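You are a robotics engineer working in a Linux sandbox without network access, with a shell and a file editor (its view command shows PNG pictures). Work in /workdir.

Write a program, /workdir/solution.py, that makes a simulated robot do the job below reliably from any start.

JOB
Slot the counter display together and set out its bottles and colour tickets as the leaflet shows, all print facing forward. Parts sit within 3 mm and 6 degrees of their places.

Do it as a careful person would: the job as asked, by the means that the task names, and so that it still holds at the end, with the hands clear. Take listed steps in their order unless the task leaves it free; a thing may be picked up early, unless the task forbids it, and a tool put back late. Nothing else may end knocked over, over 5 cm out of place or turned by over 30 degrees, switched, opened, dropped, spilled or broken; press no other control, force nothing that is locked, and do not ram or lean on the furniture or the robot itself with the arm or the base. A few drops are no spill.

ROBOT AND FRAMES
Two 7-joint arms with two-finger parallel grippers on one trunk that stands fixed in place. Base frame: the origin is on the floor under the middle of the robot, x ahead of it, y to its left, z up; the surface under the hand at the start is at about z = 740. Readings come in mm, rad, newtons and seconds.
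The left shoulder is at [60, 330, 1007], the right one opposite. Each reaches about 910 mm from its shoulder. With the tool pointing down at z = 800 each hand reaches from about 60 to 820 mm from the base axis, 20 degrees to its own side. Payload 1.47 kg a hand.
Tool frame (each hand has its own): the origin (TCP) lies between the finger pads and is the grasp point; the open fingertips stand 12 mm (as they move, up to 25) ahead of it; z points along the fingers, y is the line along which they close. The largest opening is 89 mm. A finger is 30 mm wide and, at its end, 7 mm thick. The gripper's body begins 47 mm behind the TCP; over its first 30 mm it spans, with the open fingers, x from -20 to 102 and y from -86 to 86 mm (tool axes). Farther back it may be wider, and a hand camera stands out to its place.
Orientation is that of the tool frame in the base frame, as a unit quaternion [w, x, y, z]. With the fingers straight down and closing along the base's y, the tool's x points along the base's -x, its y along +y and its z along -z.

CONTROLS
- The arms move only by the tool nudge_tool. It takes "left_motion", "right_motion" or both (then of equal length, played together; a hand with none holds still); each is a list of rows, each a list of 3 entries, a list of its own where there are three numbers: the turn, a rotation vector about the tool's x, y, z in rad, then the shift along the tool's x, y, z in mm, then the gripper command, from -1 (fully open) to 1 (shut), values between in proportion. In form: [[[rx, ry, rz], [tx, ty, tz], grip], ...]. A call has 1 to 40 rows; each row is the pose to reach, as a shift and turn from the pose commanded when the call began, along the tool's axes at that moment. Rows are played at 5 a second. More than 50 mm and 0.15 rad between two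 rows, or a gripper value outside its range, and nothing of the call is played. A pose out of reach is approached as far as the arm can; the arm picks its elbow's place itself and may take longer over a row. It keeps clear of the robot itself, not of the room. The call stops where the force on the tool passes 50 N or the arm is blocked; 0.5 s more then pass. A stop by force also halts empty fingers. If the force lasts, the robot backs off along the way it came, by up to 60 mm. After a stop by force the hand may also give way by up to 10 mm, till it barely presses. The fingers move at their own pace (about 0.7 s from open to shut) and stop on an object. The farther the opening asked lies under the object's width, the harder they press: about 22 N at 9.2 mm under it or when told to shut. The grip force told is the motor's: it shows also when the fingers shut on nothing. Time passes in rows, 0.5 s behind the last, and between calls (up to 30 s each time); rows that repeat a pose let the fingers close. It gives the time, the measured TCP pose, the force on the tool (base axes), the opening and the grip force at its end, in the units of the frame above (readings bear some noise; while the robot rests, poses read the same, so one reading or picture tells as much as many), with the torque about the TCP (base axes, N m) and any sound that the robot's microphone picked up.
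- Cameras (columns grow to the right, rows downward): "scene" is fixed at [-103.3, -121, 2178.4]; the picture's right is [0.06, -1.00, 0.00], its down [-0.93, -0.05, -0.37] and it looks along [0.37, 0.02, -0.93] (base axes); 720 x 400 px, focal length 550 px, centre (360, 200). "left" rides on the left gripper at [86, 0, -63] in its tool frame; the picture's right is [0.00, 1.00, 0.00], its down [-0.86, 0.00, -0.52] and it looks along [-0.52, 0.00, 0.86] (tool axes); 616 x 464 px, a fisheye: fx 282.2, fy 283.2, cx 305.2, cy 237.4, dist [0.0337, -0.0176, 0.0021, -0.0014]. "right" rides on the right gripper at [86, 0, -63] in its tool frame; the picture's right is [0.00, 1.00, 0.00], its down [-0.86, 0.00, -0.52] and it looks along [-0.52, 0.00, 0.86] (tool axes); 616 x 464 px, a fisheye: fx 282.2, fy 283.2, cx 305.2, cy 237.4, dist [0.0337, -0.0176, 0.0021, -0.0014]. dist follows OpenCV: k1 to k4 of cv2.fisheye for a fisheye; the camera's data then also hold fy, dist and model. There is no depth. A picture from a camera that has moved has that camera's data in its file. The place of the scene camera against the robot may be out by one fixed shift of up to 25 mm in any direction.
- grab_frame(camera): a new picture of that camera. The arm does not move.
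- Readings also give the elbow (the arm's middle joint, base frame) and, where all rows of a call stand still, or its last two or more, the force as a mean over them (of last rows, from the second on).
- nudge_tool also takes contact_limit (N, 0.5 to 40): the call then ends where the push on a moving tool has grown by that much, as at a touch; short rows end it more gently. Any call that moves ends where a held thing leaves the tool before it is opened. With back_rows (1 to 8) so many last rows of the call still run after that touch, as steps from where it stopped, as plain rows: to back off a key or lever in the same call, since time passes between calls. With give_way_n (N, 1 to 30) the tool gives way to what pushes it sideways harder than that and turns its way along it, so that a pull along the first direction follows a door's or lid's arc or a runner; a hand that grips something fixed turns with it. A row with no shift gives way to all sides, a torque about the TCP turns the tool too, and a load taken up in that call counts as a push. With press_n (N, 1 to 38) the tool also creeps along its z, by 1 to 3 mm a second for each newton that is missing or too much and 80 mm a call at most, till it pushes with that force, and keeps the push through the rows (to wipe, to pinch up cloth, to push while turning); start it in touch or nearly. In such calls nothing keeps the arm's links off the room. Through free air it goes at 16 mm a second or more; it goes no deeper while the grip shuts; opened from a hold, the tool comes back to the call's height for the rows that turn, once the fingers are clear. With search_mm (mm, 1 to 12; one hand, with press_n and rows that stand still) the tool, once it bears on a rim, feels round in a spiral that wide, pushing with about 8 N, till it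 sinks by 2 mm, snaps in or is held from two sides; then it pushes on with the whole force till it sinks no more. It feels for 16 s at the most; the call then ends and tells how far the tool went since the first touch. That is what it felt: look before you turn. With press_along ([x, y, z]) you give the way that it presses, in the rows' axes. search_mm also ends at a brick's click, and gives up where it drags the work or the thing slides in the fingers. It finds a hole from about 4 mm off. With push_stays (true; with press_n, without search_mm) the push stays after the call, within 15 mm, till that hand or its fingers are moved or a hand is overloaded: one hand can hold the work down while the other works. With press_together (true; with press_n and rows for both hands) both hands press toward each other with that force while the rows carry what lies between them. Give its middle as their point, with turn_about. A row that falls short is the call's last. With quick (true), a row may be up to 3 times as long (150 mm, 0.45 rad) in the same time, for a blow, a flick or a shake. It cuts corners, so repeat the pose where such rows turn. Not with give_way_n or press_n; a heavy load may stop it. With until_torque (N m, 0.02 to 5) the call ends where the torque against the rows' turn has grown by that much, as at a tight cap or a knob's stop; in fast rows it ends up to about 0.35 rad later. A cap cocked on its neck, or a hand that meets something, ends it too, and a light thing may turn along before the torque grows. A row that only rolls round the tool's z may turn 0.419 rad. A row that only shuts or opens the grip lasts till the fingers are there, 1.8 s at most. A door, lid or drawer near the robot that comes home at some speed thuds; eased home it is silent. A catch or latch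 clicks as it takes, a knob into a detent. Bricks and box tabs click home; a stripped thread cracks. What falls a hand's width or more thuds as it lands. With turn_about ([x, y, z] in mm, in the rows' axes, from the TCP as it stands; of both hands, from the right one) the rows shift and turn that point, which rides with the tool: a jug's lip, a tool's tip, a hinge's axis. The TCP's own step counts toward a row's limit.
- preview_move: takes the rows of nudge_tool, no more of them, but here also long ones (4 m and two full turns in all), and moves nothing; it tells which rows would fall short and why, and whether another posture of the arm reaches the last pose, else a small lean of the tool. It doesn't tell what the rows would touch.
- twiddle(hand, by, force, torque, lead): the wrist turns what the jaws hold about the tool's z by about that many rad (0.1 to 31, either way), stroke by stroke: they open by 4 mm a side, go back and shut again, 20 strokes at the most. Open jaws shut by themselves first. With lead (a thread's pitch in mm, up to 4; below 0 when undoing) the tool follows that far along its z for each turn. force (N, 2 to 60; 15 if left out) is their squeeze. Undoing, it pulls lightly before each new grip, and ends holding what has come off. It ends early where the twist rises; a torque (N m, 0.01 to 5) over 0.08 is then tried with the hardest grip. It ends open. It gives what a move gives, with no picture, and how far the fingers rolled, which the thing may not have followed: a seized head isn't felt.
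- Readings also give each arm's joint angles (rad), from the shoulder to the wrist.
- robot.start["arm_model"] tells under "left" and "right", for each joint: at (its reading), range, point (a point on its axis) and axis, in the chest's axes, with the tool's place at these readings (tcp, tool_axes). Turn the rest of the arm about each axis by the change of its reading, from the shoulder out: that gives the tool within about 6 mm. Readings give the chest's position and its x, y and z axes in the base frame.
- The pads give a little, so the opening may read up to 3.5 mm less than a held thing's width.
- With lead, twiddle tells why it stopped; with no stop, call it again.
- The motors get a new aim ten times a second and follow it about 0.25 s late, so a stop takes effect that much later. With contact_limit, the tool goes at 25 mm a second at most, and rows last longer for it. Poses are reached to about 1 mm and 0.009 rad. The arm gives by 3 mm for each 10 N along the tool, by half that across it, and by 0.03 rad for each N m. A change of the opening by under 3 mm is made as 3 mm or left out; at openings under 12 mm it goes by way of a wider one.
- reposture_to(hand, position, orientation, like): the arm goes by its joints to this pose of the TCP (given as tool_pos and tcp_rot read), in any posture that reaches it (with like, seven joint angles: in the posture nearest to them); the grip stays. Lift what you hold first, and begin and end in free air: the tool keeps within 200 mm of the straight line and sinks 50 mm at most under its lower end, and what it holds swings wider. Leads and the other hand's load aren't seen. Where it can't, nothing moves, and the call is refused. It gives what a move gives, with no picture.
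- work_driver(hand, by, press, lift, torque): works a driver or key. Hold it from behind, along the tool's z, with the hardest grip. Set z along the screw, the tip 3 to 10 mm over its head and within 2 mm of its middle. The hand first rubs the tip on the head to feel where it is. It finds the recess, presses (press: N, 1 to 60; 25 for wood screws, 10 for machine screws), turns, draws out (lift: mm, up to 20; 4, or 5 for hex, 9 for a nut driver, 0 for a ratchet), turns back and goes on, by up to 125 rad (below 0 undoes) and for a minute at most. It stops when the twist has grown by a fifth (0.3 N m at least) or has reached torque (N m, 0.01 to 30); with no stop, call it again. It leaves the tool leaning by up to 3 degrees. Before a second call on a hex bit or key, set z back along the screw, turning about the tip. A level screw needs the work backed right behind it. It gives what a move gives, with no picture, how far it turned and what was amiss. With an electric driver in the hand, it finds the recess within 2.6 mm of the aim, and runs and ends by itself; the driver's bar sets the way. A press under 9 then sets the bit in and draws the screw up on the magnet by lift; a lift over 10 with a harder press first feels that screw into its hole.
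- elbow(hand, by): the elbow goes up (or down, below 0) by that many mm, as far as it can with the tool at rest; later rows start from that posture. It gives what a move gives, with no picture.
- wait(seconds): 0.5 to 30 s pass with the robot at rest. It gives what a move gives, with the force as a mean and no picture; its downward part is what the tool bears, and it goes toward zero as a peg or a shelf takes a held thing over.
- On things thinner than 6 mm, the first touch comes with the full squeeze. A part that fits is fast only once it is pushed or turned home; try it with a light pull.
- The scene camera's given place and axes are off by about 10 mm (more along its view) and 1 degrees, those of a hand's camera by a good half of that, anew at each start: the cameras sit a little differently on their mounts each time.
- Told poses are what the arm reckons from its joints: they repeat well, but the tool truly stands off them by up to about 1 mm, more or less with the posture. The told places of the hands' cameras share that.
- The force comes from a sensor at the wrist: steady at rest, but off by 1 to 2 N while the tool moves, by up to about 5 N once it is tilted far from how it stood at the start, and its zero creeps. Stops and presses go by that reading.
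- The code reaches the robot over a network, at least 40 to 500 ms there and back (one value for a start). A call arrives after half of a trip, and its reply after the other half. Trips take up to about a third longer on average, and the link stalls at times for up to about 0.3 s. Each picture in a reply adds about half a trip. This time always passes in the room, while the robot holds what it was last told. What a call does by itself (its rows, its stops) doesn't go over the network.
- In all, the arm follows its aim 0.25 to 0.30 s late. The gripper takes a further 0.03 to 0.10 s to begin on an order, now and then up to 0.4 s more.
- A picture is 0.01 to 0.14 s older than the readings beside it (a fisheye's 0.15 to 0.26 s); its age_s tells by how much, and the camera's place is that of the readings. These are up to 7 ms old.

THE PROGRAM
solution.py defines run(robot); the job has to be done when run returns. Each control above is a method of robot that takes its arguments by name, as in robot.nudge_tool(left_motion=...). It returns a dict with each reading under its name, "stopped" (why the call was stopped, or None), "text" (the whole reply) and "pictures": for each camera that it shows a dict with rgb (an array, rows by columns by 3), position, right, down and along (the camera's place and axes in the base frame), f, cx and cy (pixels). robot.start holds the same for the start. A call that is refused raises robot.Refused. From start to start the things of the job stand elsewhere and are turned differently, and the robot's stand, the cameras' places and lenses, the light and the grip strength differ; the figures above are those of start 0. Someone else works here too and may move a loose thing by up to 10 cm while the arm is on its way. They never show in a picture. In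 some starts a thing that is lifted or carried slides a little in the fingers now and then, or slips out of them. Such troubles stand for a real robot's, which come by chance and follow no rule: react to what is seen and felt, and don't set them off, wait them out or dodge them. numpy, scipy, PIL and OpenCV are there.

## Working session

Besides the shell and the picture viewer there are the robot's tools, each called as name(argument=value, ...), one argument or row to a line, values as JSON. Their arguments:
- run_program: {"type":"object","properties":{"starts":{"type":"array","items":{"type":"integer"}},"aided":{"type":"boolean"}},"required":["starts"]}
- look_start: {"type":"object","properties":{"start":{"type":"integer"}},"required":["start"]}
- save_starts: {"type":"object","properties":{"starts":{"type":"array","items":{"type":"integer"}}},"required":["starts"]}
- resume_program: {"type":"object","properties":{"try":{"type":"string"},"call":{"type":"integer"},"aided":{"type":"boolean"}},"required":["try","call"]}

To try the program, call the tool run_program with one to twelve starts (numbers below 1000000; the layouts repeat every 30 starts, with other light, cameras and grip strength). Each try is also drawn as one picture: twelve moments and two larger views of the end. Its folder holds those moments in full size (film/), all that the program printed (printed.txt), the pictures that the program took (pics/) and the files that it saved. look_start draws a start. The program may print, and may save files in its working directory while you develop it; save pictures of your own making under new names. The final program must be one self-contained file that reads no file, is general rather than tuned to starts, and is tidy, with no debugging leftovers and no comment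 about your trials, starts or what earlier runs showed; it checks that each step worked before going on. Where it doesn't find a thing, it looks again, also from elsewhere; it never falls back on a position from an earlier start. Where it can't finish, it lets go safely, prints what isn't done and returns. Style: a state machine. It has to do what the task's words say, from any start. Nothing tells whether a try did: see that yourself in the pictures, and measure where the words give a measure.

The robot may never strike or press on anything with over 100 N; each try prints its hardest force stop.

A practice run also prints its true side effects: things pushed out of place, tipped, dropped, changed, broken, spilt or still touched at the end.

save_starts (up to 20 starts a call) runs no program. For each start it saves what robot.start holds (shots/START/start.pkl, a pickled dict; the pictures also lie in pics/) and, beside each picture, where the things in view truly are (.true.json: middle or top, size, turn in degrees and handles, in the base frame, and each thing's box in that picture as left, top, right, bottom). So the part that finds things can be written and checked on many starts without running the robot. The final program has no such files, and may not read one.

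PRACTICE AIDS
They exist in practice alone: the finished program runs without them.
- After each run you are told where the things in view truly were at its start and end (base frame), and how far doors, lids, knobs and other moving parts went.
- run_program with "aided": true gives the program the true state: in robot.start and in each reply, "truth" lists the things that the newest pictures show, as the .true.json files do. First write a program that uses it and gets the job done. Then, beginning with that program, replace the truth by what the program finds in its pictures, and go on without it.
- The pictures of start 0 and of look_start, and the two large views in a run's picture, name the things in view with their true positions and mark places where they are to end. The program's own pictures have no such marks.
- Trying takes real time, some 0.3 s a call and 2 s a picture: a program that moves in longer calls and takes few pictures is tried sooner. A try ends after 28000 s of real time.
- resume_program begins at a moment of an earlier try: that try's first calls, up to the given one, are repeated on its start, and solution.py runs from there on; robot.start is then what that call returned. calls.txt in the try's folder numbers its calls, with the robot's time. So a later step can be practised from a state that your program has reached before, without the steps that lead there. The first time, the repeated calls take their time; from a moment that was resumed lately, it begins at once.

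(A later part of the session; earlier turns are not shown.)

```bash
cd /workdir; sed -n 1,330p src/e_job.py
```

```text
# ---------------------------------------------------------------- the job

# How far off a thing may be before it is fitted: shifts and turns in its own frame.
FIXED = np.array([.01, .01, .01, 1e-5, 1e-5, 1e-5])
FIRM = np.array([.8, .8, .8, .01, .01, .01])
LOOSE = np.array([4, 4, 4, .04, .04, .04])
RESTING = {'panel': (4, 1.5, .7, .04, .004, .01), 'strip': (1, 4, .7, .003, .04, .006),
           'tier': (5, 5, 1, .01, .005, .04), 'bottle': (5, 5, 1, .006, .006, .001),
           'ticket': (.6, 4, .6, .01, .06, .03), 'lying': (1, 5, 5, .1, .02, .001)}
SEATED = {'panel': (.5, .4, .4, .025, .002, .005), 'tier': (.6, 1.5, .6, .003, .01, .004)}
SLIDING = np.array([3, .5, 4, .006, .05, .005])
MOST_TRIES, MOST_TROUBLES, SEAT_PLAY = 9, 60, 1.7


def probes(ways):
    """Offsets (x, y) to try when a thing does not go in."""
    steps = [(0, 0)]
    for size in (1, 2, 3.2) if ways == 'x' else (.7, 1.4, 2.1):
        steps += [(s * size, 0) for s in (1, -1) if 'x' in ways] + [(0, s * size) for s in (1, -1) if 'y' in ways]
        steps += [(s * size * .8, t * size * .8) for s in (1, -1) for t in (1, -1) if ways == 'xy' and size < 1]
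    return np.array(steps)


class Job:
    """The state machine: each state is a method that returns the next state."""

    def __init__(self, robot):
        self.link = Link(robot)
        self.left, self.right = self.arms = Arm(self.link, 'left'), Arm(self.link, 'right')
        self.base, self.room = Thing('base', 'base', base_shape(), 'white'), None
        self.things, self.places = [], []
        self.place, self.grasp, self.origin, self.target = None, None, None, None
        self.troubles, self.reviews, self.variant = 0, 0, 0
        panels = [self.add(Thing(f'{name} side panel', 'panel', panel_shape(), 'teal'), (PANEL_X, y, -12), [(12, 'xy')])
                  for name, y in (('left', SIDE), ('right', -SIDE))]
        for name, height, colour, x, top, notch in (
                ('middle rail', 32, 'green', -20.5, 46, 30), ('rear rail', 32, 'green', 39.5, 82, 66),
                ('front sign', 44, 'pink', -70, 46, 30), ('header sign', 160, 'pink', 66.5, 142, 111.8)):
            self.add(Thing(name, 'strip', strip_shape(height, colour), colour), (PANEL_X + x, 0, notch - 28),
                     [(top - notch + 16, 'y'), (top - notch, 'x')], panels, (x, 0, top))
        self.sign, self.header = self.things[-2:]
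        tiers = {colour: self.add(Thing(f'{colour} tier', 'tier', tier_shape(colour), colour), (PANEL_X + x, 0, step - 12),
                                  [(18, 'xy')], panels, (x, 0, step + 18))
                 for colour, x, step in (('cream', -37.5, 46), ('gold', 22.5, 82))}
        for size, radius, height, tier, x, z in (('tall', 18.5, 127, 'gold', 22.5, 82), ('small', 16, 104, 'cream', -37.5, 46)):
            for colour, y in zip(ORDER, COLUMNS):
                self.add(Thing(f'{size} {colour} bottle', 'bottle', bottle_shape(radius, height, colour), colour, 2 * radius),
                         (PANEL_X + x, y, z - POCKET_DEPTH), [(POCKET_DEPTH, 'xy')], [tiers[tier]])
        for colour, y in zip(ORDER, COLUMNS):
            self.add(Thing(f'{colour} ticket', 'ticket', ticket_shape(colour), colour), (TICKET_X, y, -TICKET_DEPTH),
                     [(TICKET_DEPTH, 'x')])

    def add(self, thing, seat, *more):
        self.things.append(thing)
        self.places.append(Place(thing, shift(*seat), *more))
        return thing

    def run(self, state):
        while state:
            DEV.state(self, state)  #DEV
            try:
                state = state()
            except Trouble as trouble:
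                DEV.note('TROUBLE', trouble)  #DEV
                self.troubles += 1
                state = self.recover if self.troubles < MOST_TROUBLES else self.stop

    # ---- the room

    def other(self, arm):
        return self.right if arm is self.left else self.left

    def place_of(self, thing):
        return self.places[self.things.index(thing)]

    def missing(self):
        """What has to be looked for; pale things come last, since glare makes others look like them."""
        things = [thing for thing in self.things if thing.pose is None and not thing.given_up]
        return sorted(things, key=lambda thing: thing.colour in ('white', 'cream'))

    def solids(self, *but):
        """The things of the kit that are known, and their holders."""
        things = [thing.boxes() for thing in [self.base, *self.things] if thing.pose is not None and thing not in but]
        return joined(*things, placed(self.room, HOLDERS))

    def obstacles(self, *but):
        """What a hand must keep clear of; where a missing thing may be counts as filled."""
        if self.room is None:
            return blocks((150, 1200, -900, 900, 700, 1010), (-900, 1200, -900, -520, 0, 1600))
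        room, missing = [MAT, TABLE, WALL, LEAFLET, CLOTH], self.missing()
        if any(thing.kind in ('bottle', 'panel') for thing in missing):
            room.append(blocks((-247, 450, -678, 680, TABLE_Z, 125)))
        if self.header in missing:
            room.append(blocks((-40, 130, 140, 440, TABLE_Z, 145)))
        return joined(self.solids(*but, *[arm.load for arm in self.arms]), placed(self.room, joined(*room)))

    def body(self, arm):
        return joined(arm.boxes(), *([arm.load.boxes()] if arm.load else []))

    def surroundings(self, arm, margin=20):
        return joined(self.obstacles(), grown(self.body(self.other(arm)), margin))

    def travel(self, arm, goal, opening=None):
        """Takes a hand to a pose, sending the other one home if it is in the way. Returns whether there was a way."""
        if arm.go(goal, self.surroundings(arm), opening):
            return True
        self.go_home(self.other(arm))
        return arm.go(goal, self.surroundings(arm, 10), opening)

    def go_home(self, arm):
        """Takes an empty hand to its rest, if there is a way."""
        if not arm.load and apart(arm.pose, arm.rest)[0] > 10:
            arm.go(arm.rest, self.surroundings(arm, 5))

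    # ---- looking

    def snap(self, *arms):
        self.link.call('wait', seconds=.5)
        robot = joined(*[arm.boxes() for arm in self.arms])
        views = [View(self.link.call('grab_frame', camera=arm.name)['pictures'][arm.name], arm.camera, robot) for arm in arms]
        DEV.views(views)  #DEV
        return views

    def look(self, arm, focus, azimuth, slope, distance, roll=None, screens=joined()):
        """A picture of the focus from about the wished direction, in a list that is empty if there is no way there."""
        obstacles, screens, tried = self.surroundings(arm), joined(screens, self.other(arm).boxes()[12:]), 0
        for pose in viewpoints(arm, focus, azimuth, slope, distance, roll)[:600]:
            if not hidden(carried(pose, CAMERA_PLACE), np.array([focus]), screens)[0] and arm.gap(pose, obstacles) >= 22:
                if arm.go(pose, obstacles):
                    return self.snap(arm)
                tried += 1
                if tried > 5:
                    break
        return []

    def tour(self, arm, sights):
        """Pictures of points of the work place, each given with its direction and distance."""
        self.go_home(self.other(arm))
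        return [view for point, *how in sights for view in self.look(arm, carried(self.room, point), *how)]

    def ground(self, xs, ys):
        """Points of a grid over the work place, each on whatever is there to lie on."""
        points = lattice(np.eye(4), xs, ys)[:, :3, 3] + [0, 0, TABLE_Z]
        for boxes, height in ((MAT, MAT_Z), (self.base.shape.boxes, 0)):
            points[inside(points * [1, 1, 0] + boxes[0, 0] * [0, 0, 1], boxes), 2] = height
        return points[carried(inverse(LEAFLET_FOOT), points)[:, 0] < np.where(points[:, 1] < -185, -10, np.inf)]

    def scattered(self, thing, views, step, attitudes):
        """Poses all over the table in which the thing would show its colour."""
        points = self.ground(np.arange(-245, 300, step), np.arange(-670, 560, step))
        middle = carried(attitudes[0], thing.shape.middle)
        points = points[tinted(views, thing.colour, carried(self.room, points + [0, 0, middle[2]]))]
        poses = np.tile(np.array(attitudes)[:, None], (1, len(points), 1, 1))
        poses[..., :3, 3] += points
        return self.room @ poses.reshape(-1, 4, 4)

    def guesses(self, thing, views):
        """Yields sets of poses that the thing may have, with their coarseness."""
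        if thing.kind == 'bottle':
            yield self.scattered(thing, views, 4, [np.eye(4)]), 3.5
            lying = shift(0, 0, thing.diameter / 2) @ turn('y', 90) @ shift(0, 0, -thing.shape.height / 2)
            yield self.scattered(thing, views, 6, [turn('z', yaw) @ lying for yaw in range(0, 360, 12)]), 5
        elif thing.kind == 'tier':
            yield self.scattered(thing, views, 7, [turn('z', yaw) for yaw in range(-90, 90, 4)]), 6
        else:
            holders, xs, ys, attitudes = {
                'panel': (PANEL_HOLDERS, around(30, 3), [0], [turn('x', lean) for lean in (-4, -2, 0, 2, 4)]),
                'strip': (STRIP_HOLDERS, [0], around(36, 3), [turn('y', lean) for lean in (-5, -3, -1.5, 0, 1.5, 3, 5)]),
                'ticket': (TICKET_HOLDERS, [0], around(8, 2), [turn('y', lean) for lean in (-6, 0, 6)])}[thing.kind]
            taken = [other.pose[:3, 3] for other in self.things if other.pose is not None and other.kind == thing.kind]
            for holder in (self.room @ holder for holder in holders):
                if not any((abs(carried(inverse(holder), foot)) < (max(xs) + 8, max(ys) + 8, 8)).all() for foot in taken):
                    yield lattice(holder, xs, ys, attitudes), 2
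        place = self.place_of(thing)
        if place.tries and all(taker.done for taker in place.takers):
            yield np.array([raised(place.goal(self.base), height) for height in range(0, round(place.depth) + 4, 2)]), 2

    def best_fit(self, thing, views, options, anchors=None):
        """Fits the thing from each option (seed, doubt, pivot), and leaves it at the best; the first is favoured.

        Returns the share of its outline that was found.
        """
        results, start = [], {other: other.pose for other in anchors or {}}
        for seed, doubt, pivot in options:
            for other, pose in {**start, thing: seed}.items():
                other.pose = pose
            doubts = {**(anchors or {}), thing: np.array(doubt)}
            hits, count = fit(views, doubts, self.solids, pivots={thing: pivot})[thing]
            score = hits - .4 * count - (5 + .03 * count) * bool(results)
            results.append((score, share_of(hits, count), {other: other.pose for other in doubts}))
        _, share, poses = max(results, key=lambda result: result[0], default=(0, 0, {}))
        for other, pose in poses.items():
            other.pose = pose
        return share

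    def confirm(self, thing, views):
        """Measures again a thing that should be about where it was. Returns the share of its outline found."""
        doubt = np.array(RESTING['lying' if thing.lies() else thing.kind], float)
        if abs(carried(inverse(self.room), thing.pose[:3, 3])[2] - MAT_Z) > 10 and thing.kind != 'bottle':
            doubt = np.maximum(doubt, FIRM)
        share = self.best_fit(thing, views, [(thing.pose, doubt, thing.pose)])
        if thing.kind == 'tier' or thing.lies():
            length = np.eye(3)[2 if thing.lies() else 1]
            slides = np.array([thing.pose @ shift(*length * step) for step in around(36, 2)])
            seeds = [thing.pose] + likeliest(views, thing, slides, 2, self.solids(thing), 2)
            share = self.best_fit(thing, views, [(seed, doubt, seed) for seed in seeds])
        return share

    def locate(self, thing, views, enough):
        """Searches the views for a thing whose place is not known; enough is the share of outline needed."""
        found = [(0, None)]
        for poses, depth in self.guesses(thing, views):
            others = self.solids(thing)
            for seed in likeliest(views, thing, poses, depth, others, 3 if depth > 2 else 1):
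                if clearance(placed(seed, thing.shape.core), others) > -5:
                    thing.pose = seed
                    found.append((self.confirm(thing, views), thing.pose))
                    thing.pose = None
            if max(share for share, _ in found) > .68:
                break
        share, pose = max(found, key=lambda result: result[0])
        if share > enough:
            thing.pose = pose
            thing.vouched = thing.last_place is not None and np.linalg.norm(thing.middle() - thing.last_place) < 4
        DEV.found(self, thing, [round(f[0], 2) for f in found[1:]])  #DEV

    def recheck(self, things, views):
        """Marks as missing the things that the views should show where they were last seen, and do not."""
        for thing in things:
            if thing.pose is not None and not thing.vouched:
                pose = thing.pose
                hits, count = fit(views, {thing: LOOSE / 2}, self.solids, (4, 2.5, 2))[thing]
                thing.pose = pose
                if count > 30 and hits < .25 * count:
                    DEV.note('NOTE gone', thing.name, round(hits), count)  #DEV
                    thing.lose()

    def anchors(self):
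        """The base and the things that take the present one, set back into their seats: they tie the views to the display."""
        for taker in self.place.takers:
            seat = self.place_of(taker).goal(self.base)
            off = inverse(seat) @ taker.pose
            taker.pose = seat @ (turn('x', np.degrees(off[2, 1])) if taker.kind == 'panel' else shift(0, off[1, 3], 0))
        return {self.base: FIXED, **{taker: np.array(SEATED[taker.kind]) for taker in self.place.takers}}

    def read_marks(self, views):
        """Gives each colour the column that the base marks with it."""
        marks = carried(self.base.pose, [[(MARK_X, y + along, 0) for along in around(12, 4)] for y in COLUMNS])
        seen = {colour: np.zeros(len(COLUMNS)) for colour in ORDER}
        for view, colour in itertools.product(views, ORDER):
            seen[colour] += (sample(view.match(colour), view.project(marks)) * view.shows(view.project(marks))).mean(1)
        order = max(itertools.permutations(ORDER), key=lambda order: sum(seen[colour][k] for k, colour in enumerate(order)) + (order == ORDER))
        DEV.note('marks' if order == ORDER else 'NOTE marks', order, {colour: seen[colour].round(1) for colour in ORDER})  #DEV
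        for place in self.places:
            if place.thing.kind in ('bottle', 'ticket'):
                place.seat[1, 3] = COLUMNS[order.index(place.thing.colour)]

    # ---- states: getting ready

    def raise_arms(self):
        for arm in self.arms:
            arm.asked_opening = 30
            arm.play(line(arm.pose, raised(arm.pose, max(0, arm.rest[2, 3] - arm.pose[2, 3])), 20))
        for arm in self.arms:
            arm.straighten(arm.rest)
        return self.find_base

    def find_base(self):
        self.room = None
        for arm, x, y in ((self.left, 580, 50), (self.right, 580, 50), (self.left, 480, 150), (self.right, 680, -100)):
            focus = np.array([x, y, 766.])
            views = self.look(arm, focus, arm.bearing(focus), 62, 420)
            poses = lattice(frame(focus), around(220, 10), around(260, 10), [turn('z', yaw) for yaw in around(18, 6)])
            found = [(0, None)]
            for seed in likeliest(views, self.base, poses, 9, joined(), 3) if views else ():
                self.base.pose = seed
                doubts = {self.base: np.array([15, 15, 6, .004, .004, .08])}
                found.append((share_of(*fit(views, doubts, lambda thing: joined(), (12, 8, 5, 3, 2))[self.base]), self.base.pose))
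            share, self.base.pose = max(found, key=lambda result: result[0])
            DEV.note('base', [round(r[0], 2) for r in found[1:]])  #DEV
            if share > .55:
                self.room = self.base.pose
                return self.survey
            self.go_home(arm)
        print('the base was not found')
        return self.stop

    def survey(self):
        """Calibrates both cameras on the base, and finds every part."""
        close, wide = [], []
        for arm, sights in ((self.left, [((-160, 0, 0), -20, 52, 260), ((-60, 290, 0), 0, 52, 320), ((0, 290, 0), -30, 78, 340)]),
                            (self.right, [((-140, -60, 0), 30, 55, 280), ((20, -200, 50), 50, 45, 300),
                                          ((-90, -280, 20), 10, 80, 340), ((-40, -460, 0), -10, 68, 340)])):
            bearing = arm.bearing(self.base.pose[:3, 3])
            close += self.tour(arm, [((0, 0, 0), bearing, slope, distance, 180 - arm.side * roll) for slope, distance, roll in
                                     ((72, 270, -90), (55, 260, -10), (80, 300, 70), (55, 250, 130))])
            wide += self.tour(arm, sights)
        doubts = {self.base: np.array([8, 8, 5, .002, .002, .02])}
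        fit(close + wide, doubts, lambda thing: joined(), (14, 9, 6, 4), mounts=True)
        fit(close + wide, doubts, lambda thing: joined(), (3, 2), mounts=True)
        self.room = self.base.pose
        for thing in self.missing():
            self.locate(thing, wide, .55)
        share = share_of(*fit(close + wide, doubts, self.solids, (2.5, 2), mounts=True)[self.base])
        self.room = self.base.pose
        DEV.calibrated(self, share, close, wide)  #DEV
        if share < .6:
            raise Trouble('the cameras do not agree on the base')
        self.read_marks(close)
        return self.choose

    def search(self):
        """Looks for what is missing: where it was last, and then from further places each time."""
        right = [((-90, -280, 20), 10, 78, 340), ((-60, -520, 0), -20, 75, 300), ((-40, -480, 0), -30, 50, 300)]
        left = [((-90, 280, 0), 0, 75, 340), ((40, 300, 0), -10, 58, 320), ((-120, 40, 0), -30, 62, 300)]
        far = [((200, 250, 0), -10, 60, 300), ((180, 0, 0), -30, 62, 320), ((60, 480, 0), 20, 65, 320)]
        middle = [((-120, -60, 0), 30, 62, 300), ((150, -150, 0), 20, 65, 320), ((0, 0, 0), 40, 70, 320)]
        rounds, first, views = [(self.right, right), (self.right, middle), (self.left, left), (self.left, far)], self.missing()[0], []
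        if first.kind in ('strip', 'tier'):
            rounds = rounds[2:] + rounds[1::-1]
        if first.last_place is not None:
            arm = min(self.arms, key=lambda arm: np.linalg.norm(arm.shoulder - first.last_place))
            point, bearing = carried(inverse(self.room), first.last_place) * [1, 1, 0], arm.bearing(first.last_place)
            rounds.insert(0, (arm, [(point, bearing + 25, 75, 300), (point, bearing - 25, 50, 280)]))
        for (arm, sights), enough in zip(rounds * 2, (.55, .5, .5, .5, .45, .42, .42)):
            if self.missing():
                new = self.tour(arm, sights)
                self.recheck(self.things, new)
```

```bash
cd /workdir; sed -n 331,640p src/e_job.py
```

```text
                views = views[-3:] * (enough < .5) + new
            for thing in self.missing():
                self.locate(thing, views, enough)
        for thing in self.missing():
            print(f'the {thing.name} was not found')
            thing.given_up = True
        return self.choose

    # ---- states: one thing

    def choose(self):
        """Takes up the next step of the leaflet, or what has to come before it."""
        if self.missing():
            return self.search
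        for place in self.places:
            if place.thing.pose is not None and place.tries and not place.thing.done:
                place.thing.done = place.is_filled(self.base)
        todo = [place for place in self.places if not place.thing.done and not place.thing.given_up
                and all(taker.done for taker in place.takers)]
        if not todo:
            return self.review
        alike = [place for place in todo if place.takers == todo[0].takers and place.thing.kind == 'bottle']
        place = min(alike, key=lambda place: (place.tries // 3, place.thing.lies()), default=todo[0])
        place.tries += 1
        if place.tries > MOST_TRIES:
            place.thing.given_up = True
            return self.choose
        if place.thing is self.sign and self.header.pose is not None and clearance(self.sign.boxes(), self.header.boxes(), 60) < 60:
            self.place = Place(self.header, inverse(self.base.pose) @ self.room @ STRIP_HOLDERS[0], [(10, 'x')], final=False)
        elif place.thing.kind == 'bottle' and place.thing.lies():
            self.place = self.standing_room(place.thing)
        else:
            self.place = place
        self.variant = (place.tries - 1) // 2
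        return self.approach

    def standing_room(self, bottle):
        """The free spot where a lying bottle is easiest to stand up."""
        others, solids = self.obstacles(bottle), self.solids(bottle)
        spots = [self.room @ shift(*point) for point in self.ground(np.arange(-190, 150, 45), np.arange(-400, 401, 45)) if point[2] == MAT_Z]
        spots = [spot for spot in spots if clearance(placed(spot, bottle.shape.boxes), solids, 45) >= 45]
        spots.sort(key=lambda spot: np.linalg.norm(spot[:3, 3] - bottle.middle()))
        plans = [(grasp.cost, spot) for spot in spots[:25] for grasp in plan_grasps(self.arms, bottle, spot, 0, others, 1)]
        if not plans:
            raise Trouble(f'there is no way to stand the {bottle.name} up')
        return Place(bottle, inverse(self.base.pose) @ min(plans, key=lambda plan: plan[0])[1], [], final=False)

    def approach(self):
        """Brings a hand over the thing, and makes sure that it and its neighbours are still there."""
        thing, goal = self.place.thing, self.place.goal(self.base)
        grasps = plan_grasps(self.arms, thing, goal, self.place.depth, self.obstacles(thing), 6 + 3 * self.variant)
        for grasp in grasps[3 * self.variant:] + grasps[:3 * self.variant]:
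            arm, other = grasp.arm, self.other(grasp.arm)
            hover = perch(arm, grasp.taking(thing), 50, self.obstacles(), grasp.opening, 10)
            if hover is not None:
                DEV.plan(self, grasp, goal, grasps)  #DEV
                if min(clearance(arm.boxes(pose), other.boxes(), 70) for pose in (grasp.taking(thing), grasp.giving(goal))) < 70:
                    self.go_home(other)
                if self.travel(arm, hover, grasp.opening):
                    break
        else:
            raise Trouble(f'there is no way to grasp the {thing.name}')
        self.grasp, views, before = grasp, self.snap(arm), thing.pose
        share = self.confirm(thing, views)
        DEV.fitted(self, 'hover', views, [thing], share, before)  #DEV
        if share < .35:
            thing.pose = before
            if not thing.vouched:
                thing.lose()
        self.recheck([other for other in self.things if other is not thing and not other.done and other.pose is not None
                      and np.linalg.norm(other.middle() - hover[:3, 3]) < 260], views)
        return self.take if not self.missing() and apart(thing.pose, before)[0] < 8 else self.choose

    def take(self):
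        thing, grasp, arm = self.place.thing, self.grasp, self.grasp.arm
        pose, thing.vouched = grasp.taking(thing), False
        if arm.feel(arm.eased(raised(pose, 32)), 4, 5) or arm.feel(raised(pose, 12), 3, 4) or arm.feel(pose, 3, 3):
            return self.back_off
        arm.set_fingers(0, pose)
        DEV.note('closed', arm.read('opening'), grasp.width, arm.read('wrist_force'))  #DEV
        if abs(arm.read('opening') - grasp.width + 1) > 3.5:
            return self.back_off
        self.origin, others = thing.pose, self.solids(thing)
        lift = next((height for height in range(14, 70, 6) if clearance(placed(raised(thing.pose, height), thing.shape.boxes), others) > 3), 14)
        arm.load, arm.grip, arm.width = thing, grasp.grip, arm.read('opening')
        if arm.feel(raised(pose, lift), 10, 4) and arm.feel(raised(pose, lift), 18, 2):
            arm.feel(pose, 3, 2)
            arm.load = None
            return self.back_off
        return self.carry

    def back_off(self):
        """Leaves a thing that could not be taken, to look at it afresh."""
        DEV.note('NOTE back off', self.place.thing.name)  #DEV
        self.grasp.arm.set_fingers(self.grasp.opening)
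        self.rise(self.grasp.arm)
        self.place.thing.lose()
        return self.choose

    def rise(self, arm):
        """Feels a hand's way up into free air."""
        arm.sag = 0
        for _ in range(6):
            if arm.gap(arm.pose, self.obstacles()) > 8 or arm.feel(arm.eased(raised(frame(arm.pose[:3, 3], arm.asked_axes), 18)), 10, 4):
                break

    def carry(self):
        """Brings the thing over its place, if possible so high that it may slide in the fingers on the way."""
        arm, place = self.grasp.arm, self.place
        self.target = place.goal(self.base) @ turn('z', self.grasp.spin)
        for arm.sag in (SAG, SAG / 2, 0):
            hover = perch(arm, self.target @ arm.grip, place.depth + 18 + arm.sag, self.obstacles(), None, 9)
            if hover is not None and self.travel(arm, hover):
                return self.align
        raise Trouble(f'there is no way to the place of the {place.thing.name}')

    def measure_held(self, views):
        """Fits the thing in the fingers, where it may have slid, together with its takers."""
        arm, thing = self.grasp.arm, self.place.thing
        pads = arm.pose @ shift(0, 0, tip_length(arm.width) - 10)
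        slides = [shift(0, 0, -drop) @ pads @ shift(x, 0, 0) @ turn('y', angle) @ inverse(pads) @ thing.pose
                  for x in around(12, 4) for drop in range(-8, 37, 4) for angle in around(18, 3)]
        seeds = likeliest(views, thing, np.array(slides), 3, self.solids(thing), 2)
        before = thing.pose  #DEV
        share = self.best_fit(thing, views, [(thing.pose, FIRM, thing.pose)] + [(seed, SLIDING, pads) for seed in seeds], self.anchors())
        DEV.fitted(self, 'held', views, [thing, self.base, *self.place.takers], share, before)  #DEV
        return share

    def align(self):
        """The free hand looks at the thing and its place, from other sides at each try."""
        arm, place, thing, watcher = self.grasp.arm, self.place, self.place.thing, self.other(self.grasp.arm)
        focus, small = carried(self.target, (0, 0, place.depth + 22)), thing.kind in ('bottle', 'ticket')
        azimuths = [(-40,) if small else (-72, -20), (-60, -5), (-85, -35)][(place.tries - 1) % 3]
        distance = {'panel': 240, 'bottle': 240, 'ticket': 180}.get(thing.kind, 280)
        views = [view for azimuth in azimuths for view in self.look(watcher, focus, azimuth * watcher.side, 36, distance, screens=self.solids(thing))]
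        views += self.snap(arm) if thing.kind not in ('panel', 'strip') or not views else []
        if self.measure_held(views) < .35:
            thing.pose = arm.pose @ inverse(arm.grip)
            if place.tries % 3 == 1:
                raise Trouble(f'the {thing.name} is not seen in the fingers')
        arm.grip, arm.sag = inverse(thing.pose) @ arm.pose, 0
        self.target = place.goal(self.base) @ turn('z', self.grasp.spin)
        seated = self.target @ arm.grip
        if place.final and (arm.strain(seated) == np.inf or clearance(arm.boxes(seated), self.obstacles()) < -4):
            return self.put_back
        return self.insert

    def stand(self):
        """Where the held thing's foot is from its seat."""
        return self.place.thing.pose[:3, 3] - self.target[:3, 3]

    def lower(self, offset, height, force, step):
        """Steers the held thing's foot to a point over its seat. Returns whether it met something."""
        arm = self.grasp.arm
        axes = (self.target @ arm.grip)[:3, :3]
        lever = axes @ arm.asked_axes.T @ (arm.pose - self.place.thing.pose)[:3, 3]
        met = arm.feel(frame(self.target[:3, 3] + [*offset, height] + lever, axes), force, step)
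        DEV.lowered(self, height, offset, met)  #DEV
        return met

    def wriggle(self, offset):
        """Finds the way on for a thing that has caught on an edge. Returns the offset that lets it pass."""
        caught = self.stand()[2]
        ways = min(self.place.stages, key=lambda stage: abs(stage[0] - caught))[1]
        for probe in probes(ways):
            there = offset + probe
            if probe.any() and ways == 'x':
                self.lower(self.stand()[:2], caught - .7, 6, 1)
                self.lower(there, caught - .7, 4, .4)
                there = np.array([self.stand()[0], offset[1]])
            elif probe.any():
                self.lower(self.stand()[:2], caught + 1.8, 5, 2)
                self.lower(there, caught + 1.2, 5, 2)
            if not self.lower(there, caught - 3.5, 2.5 if probe.any() else 4, .9) or self.stand()[2] < max(SEAT_PLAY, caught - 2):
                return there
        raise Trouble(f'the {self.place.thing.name} does not go in')

    def insert(self):
        """Feels the thing down into its seat."""
        arm, place, offset = self.grasp.arm, self.place, np.zeros(2)
        if arm.feel(arm.eased(raised(self.target @ arm.grip, place.depth + 14)), 3, 4):
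            raise Trouble(f'the {place.thing.name} met something over its place')
        arm.settle(raised(self.target @ arm.grip, place.depth + 9))
        marks = [(place.depth + 5, 2)]
        for height, _ in [*place.stages, (0, '')]:
            marks += [(height + 2, 2.5), (height - 2.5, .9)]
        for height, step in marks:
            while height < self.stand()[2] - .5 and self.lower(offset, height, 2.5, step):
                if self.stand()[2] < SEAT_PLAY or not place.stages:
                    return self.release
                offset = self.wriggle(offset)
        if not self.lower(offset, -9, 2.5, .9):
            raise Trouble(f'nothing bears the {place.thing.name}')
        return self.release

    def release(self):
        """Lets go; a long thing could have turned in the fingers, so a picture has to show both its ends down."""
        arm, place, thing = self.grasp.arm, self.place, self.place.thing
        if place.entry:
            aside = carried(inverse(self.base.pose @ place.seat), thing.pose[:3, 3])[1]
            if abs(aside) > 1:
                arm.feel(shift(*self.base.pose[:3, 1] * -aside) @ frame(arm.pose[:3, 3], arm.asked_axes), 3, 1)
        if thing.kind in ('panel', 'strip', 'tier') and self.measure_held(self.snap(self.other(arm))) > .45:
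            ends = thing.shape.points[thing.shape.points[:, 2] < 13]
            if (carried(inverse(self.target) @ thing.pose, ends) - ends)[:, 2].max() > 5:
                arm.grip = inverse(thing.pose) @ arm.pose
                raise Trouble(f'the {thing.name} is not down in its seat')
        thing.pose, others, here = self.target, self.obstacles(), frame(arm.pose[:3, 3], arm.asked_axes)
        room = [(min(1.5, clearance(arm.boxes(shift(-back, 0, 0) @ here, arm.width + more), others)) - back / 9, more, back)
                for more in (5.5, 8) + (11,) * (thing.kind != 'tier') for back in (0, 1.5)]
        _, more, back = max(room)
        arm.load, here = None, shift(-back, 0, 0) @ here
        arm.set_fingers(arm.width + more, here)
        return self.withdraw

    def withdraw(self):
        arm = self.grasp.arm
        here = frame(arm.pose[:3, 3], arm.asked_axes)
        arm.feel(raised(here, 16), 6, 4)
        hover = perch(arm, here, 45, self.obstacles(), None, 10)
        if hover is None or arm.feel(arm.eased(raised(here, 34)), 6, 5) or arm.feel(hover, 6, 5):
            self.rise(arm)
        return self.inspect

    def inspect(self):
        """Checks that the thing stays where it belongs."""
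        place, thing, views = self.place, self.place.thing, self.snap(*self.arms)
        heights = np.array([raised(self.target, height) for height in np.arange(0, place.depth + 4, 3)])
        seeds = likeliest(views, thing, heights, 2.5, self.solids(thing), 1)
        doubt = SEATED.get(thing.kind, FIRM) if place.final else RESTING[thing.kind]
        share = self.best_fit(thing, views, [(self.target, doubt, self.target)] + [(seed, LOOSE, seed) for seed in seeds], self.anchors())
        DEV.fitted(self, 'inspect', views, [thing, self.base, *place.takers], share, self.target)  #DEV
        DEV.note('misfit', *np.round(place.misfit(self.base), 2))  #DEV
        if share < .35:
            thing.lose()
        for arm in self.arms:
            arm.snags = []
        return self.choose

    # ---- states: trouble and the end

    def recover(self):
        """Gets the hands into free air, and goes on from what is then in them."""
        if self.room is None or self.place is None:
            return self.raise_arms
        for arm in self.arms:
            if arm.load and not arm.holds():
                arm.load.lose()
                arm.load = None
                arm.set_fingers(arm.width + 8)
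            self.rise(arm)
        if self.grasp and self.grasp.arm.load:
            if self.place.tries % 3 == 0 and self.place.final:
                return self.put_back
            self.place.tries += 1
            return self.carry if self.place.tries <= MOST_TRIES else self.stop
        for arm in self.arms:
            self.go_home(arm)
        return self.choose

    def put_back(self):
        """Returns a thing that will not go in to where it came from, to be grasped anew."""
        thing = self.place.thing
        stages = {'bottle': [], 'tier': [], 'panel': [(10, 'y')]}.get(thing.kind, [(10, 'x')])
        self.place, self.grasp.spin = Place(thing, inverse(self.base.pose) @ self.origin, stages, final=False), 0
        return self.carry

    def review(self):
        """Looks the whole display over, and once more takes up what is not as it should be."""
        self.reviews += 1
        views = self.tour(self.left, [((-20, 20, 60), -25, 40, 300)]) + self.tour(self.right, [((-20, -20, 60), 25, 40, 300)])
        DEV.review(self, views)  #DEV
        self.recheck(self.things, views)
        if self.reviews > 1 or all(thing.done for thing in self.things):
            return self.stop
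        for place in self.places:
            place.thing.given_up, place.tries = False, min(place.tries, MOST_TRIES - 3)
        return self.choose

    def stop(self):
        """Sets down what is still held, takes the hands away and tells how the job stands."""
        for arm in self.arms:
            try:
                if arm.load:
                    arm.feel(raised(arm.pose, -150), 3, 4)
                    arm.load = None
                    arm.set_fingers(arm.width + 10)
                    self.rise(arm)
                self.go_home(arm)
            except Trouble as trouble:
                print(f'trouble: {trouble}')
        undone = [thing.name for thing in self.things if not thing.done]
        print('not done: ' + ', '.join(undone) if undone else 'the display is complete')
        DEV.finish(self)  #DEV
        return None


def run(robot):
    job = Job(robot)
    job.run(job.raise_arms)
```

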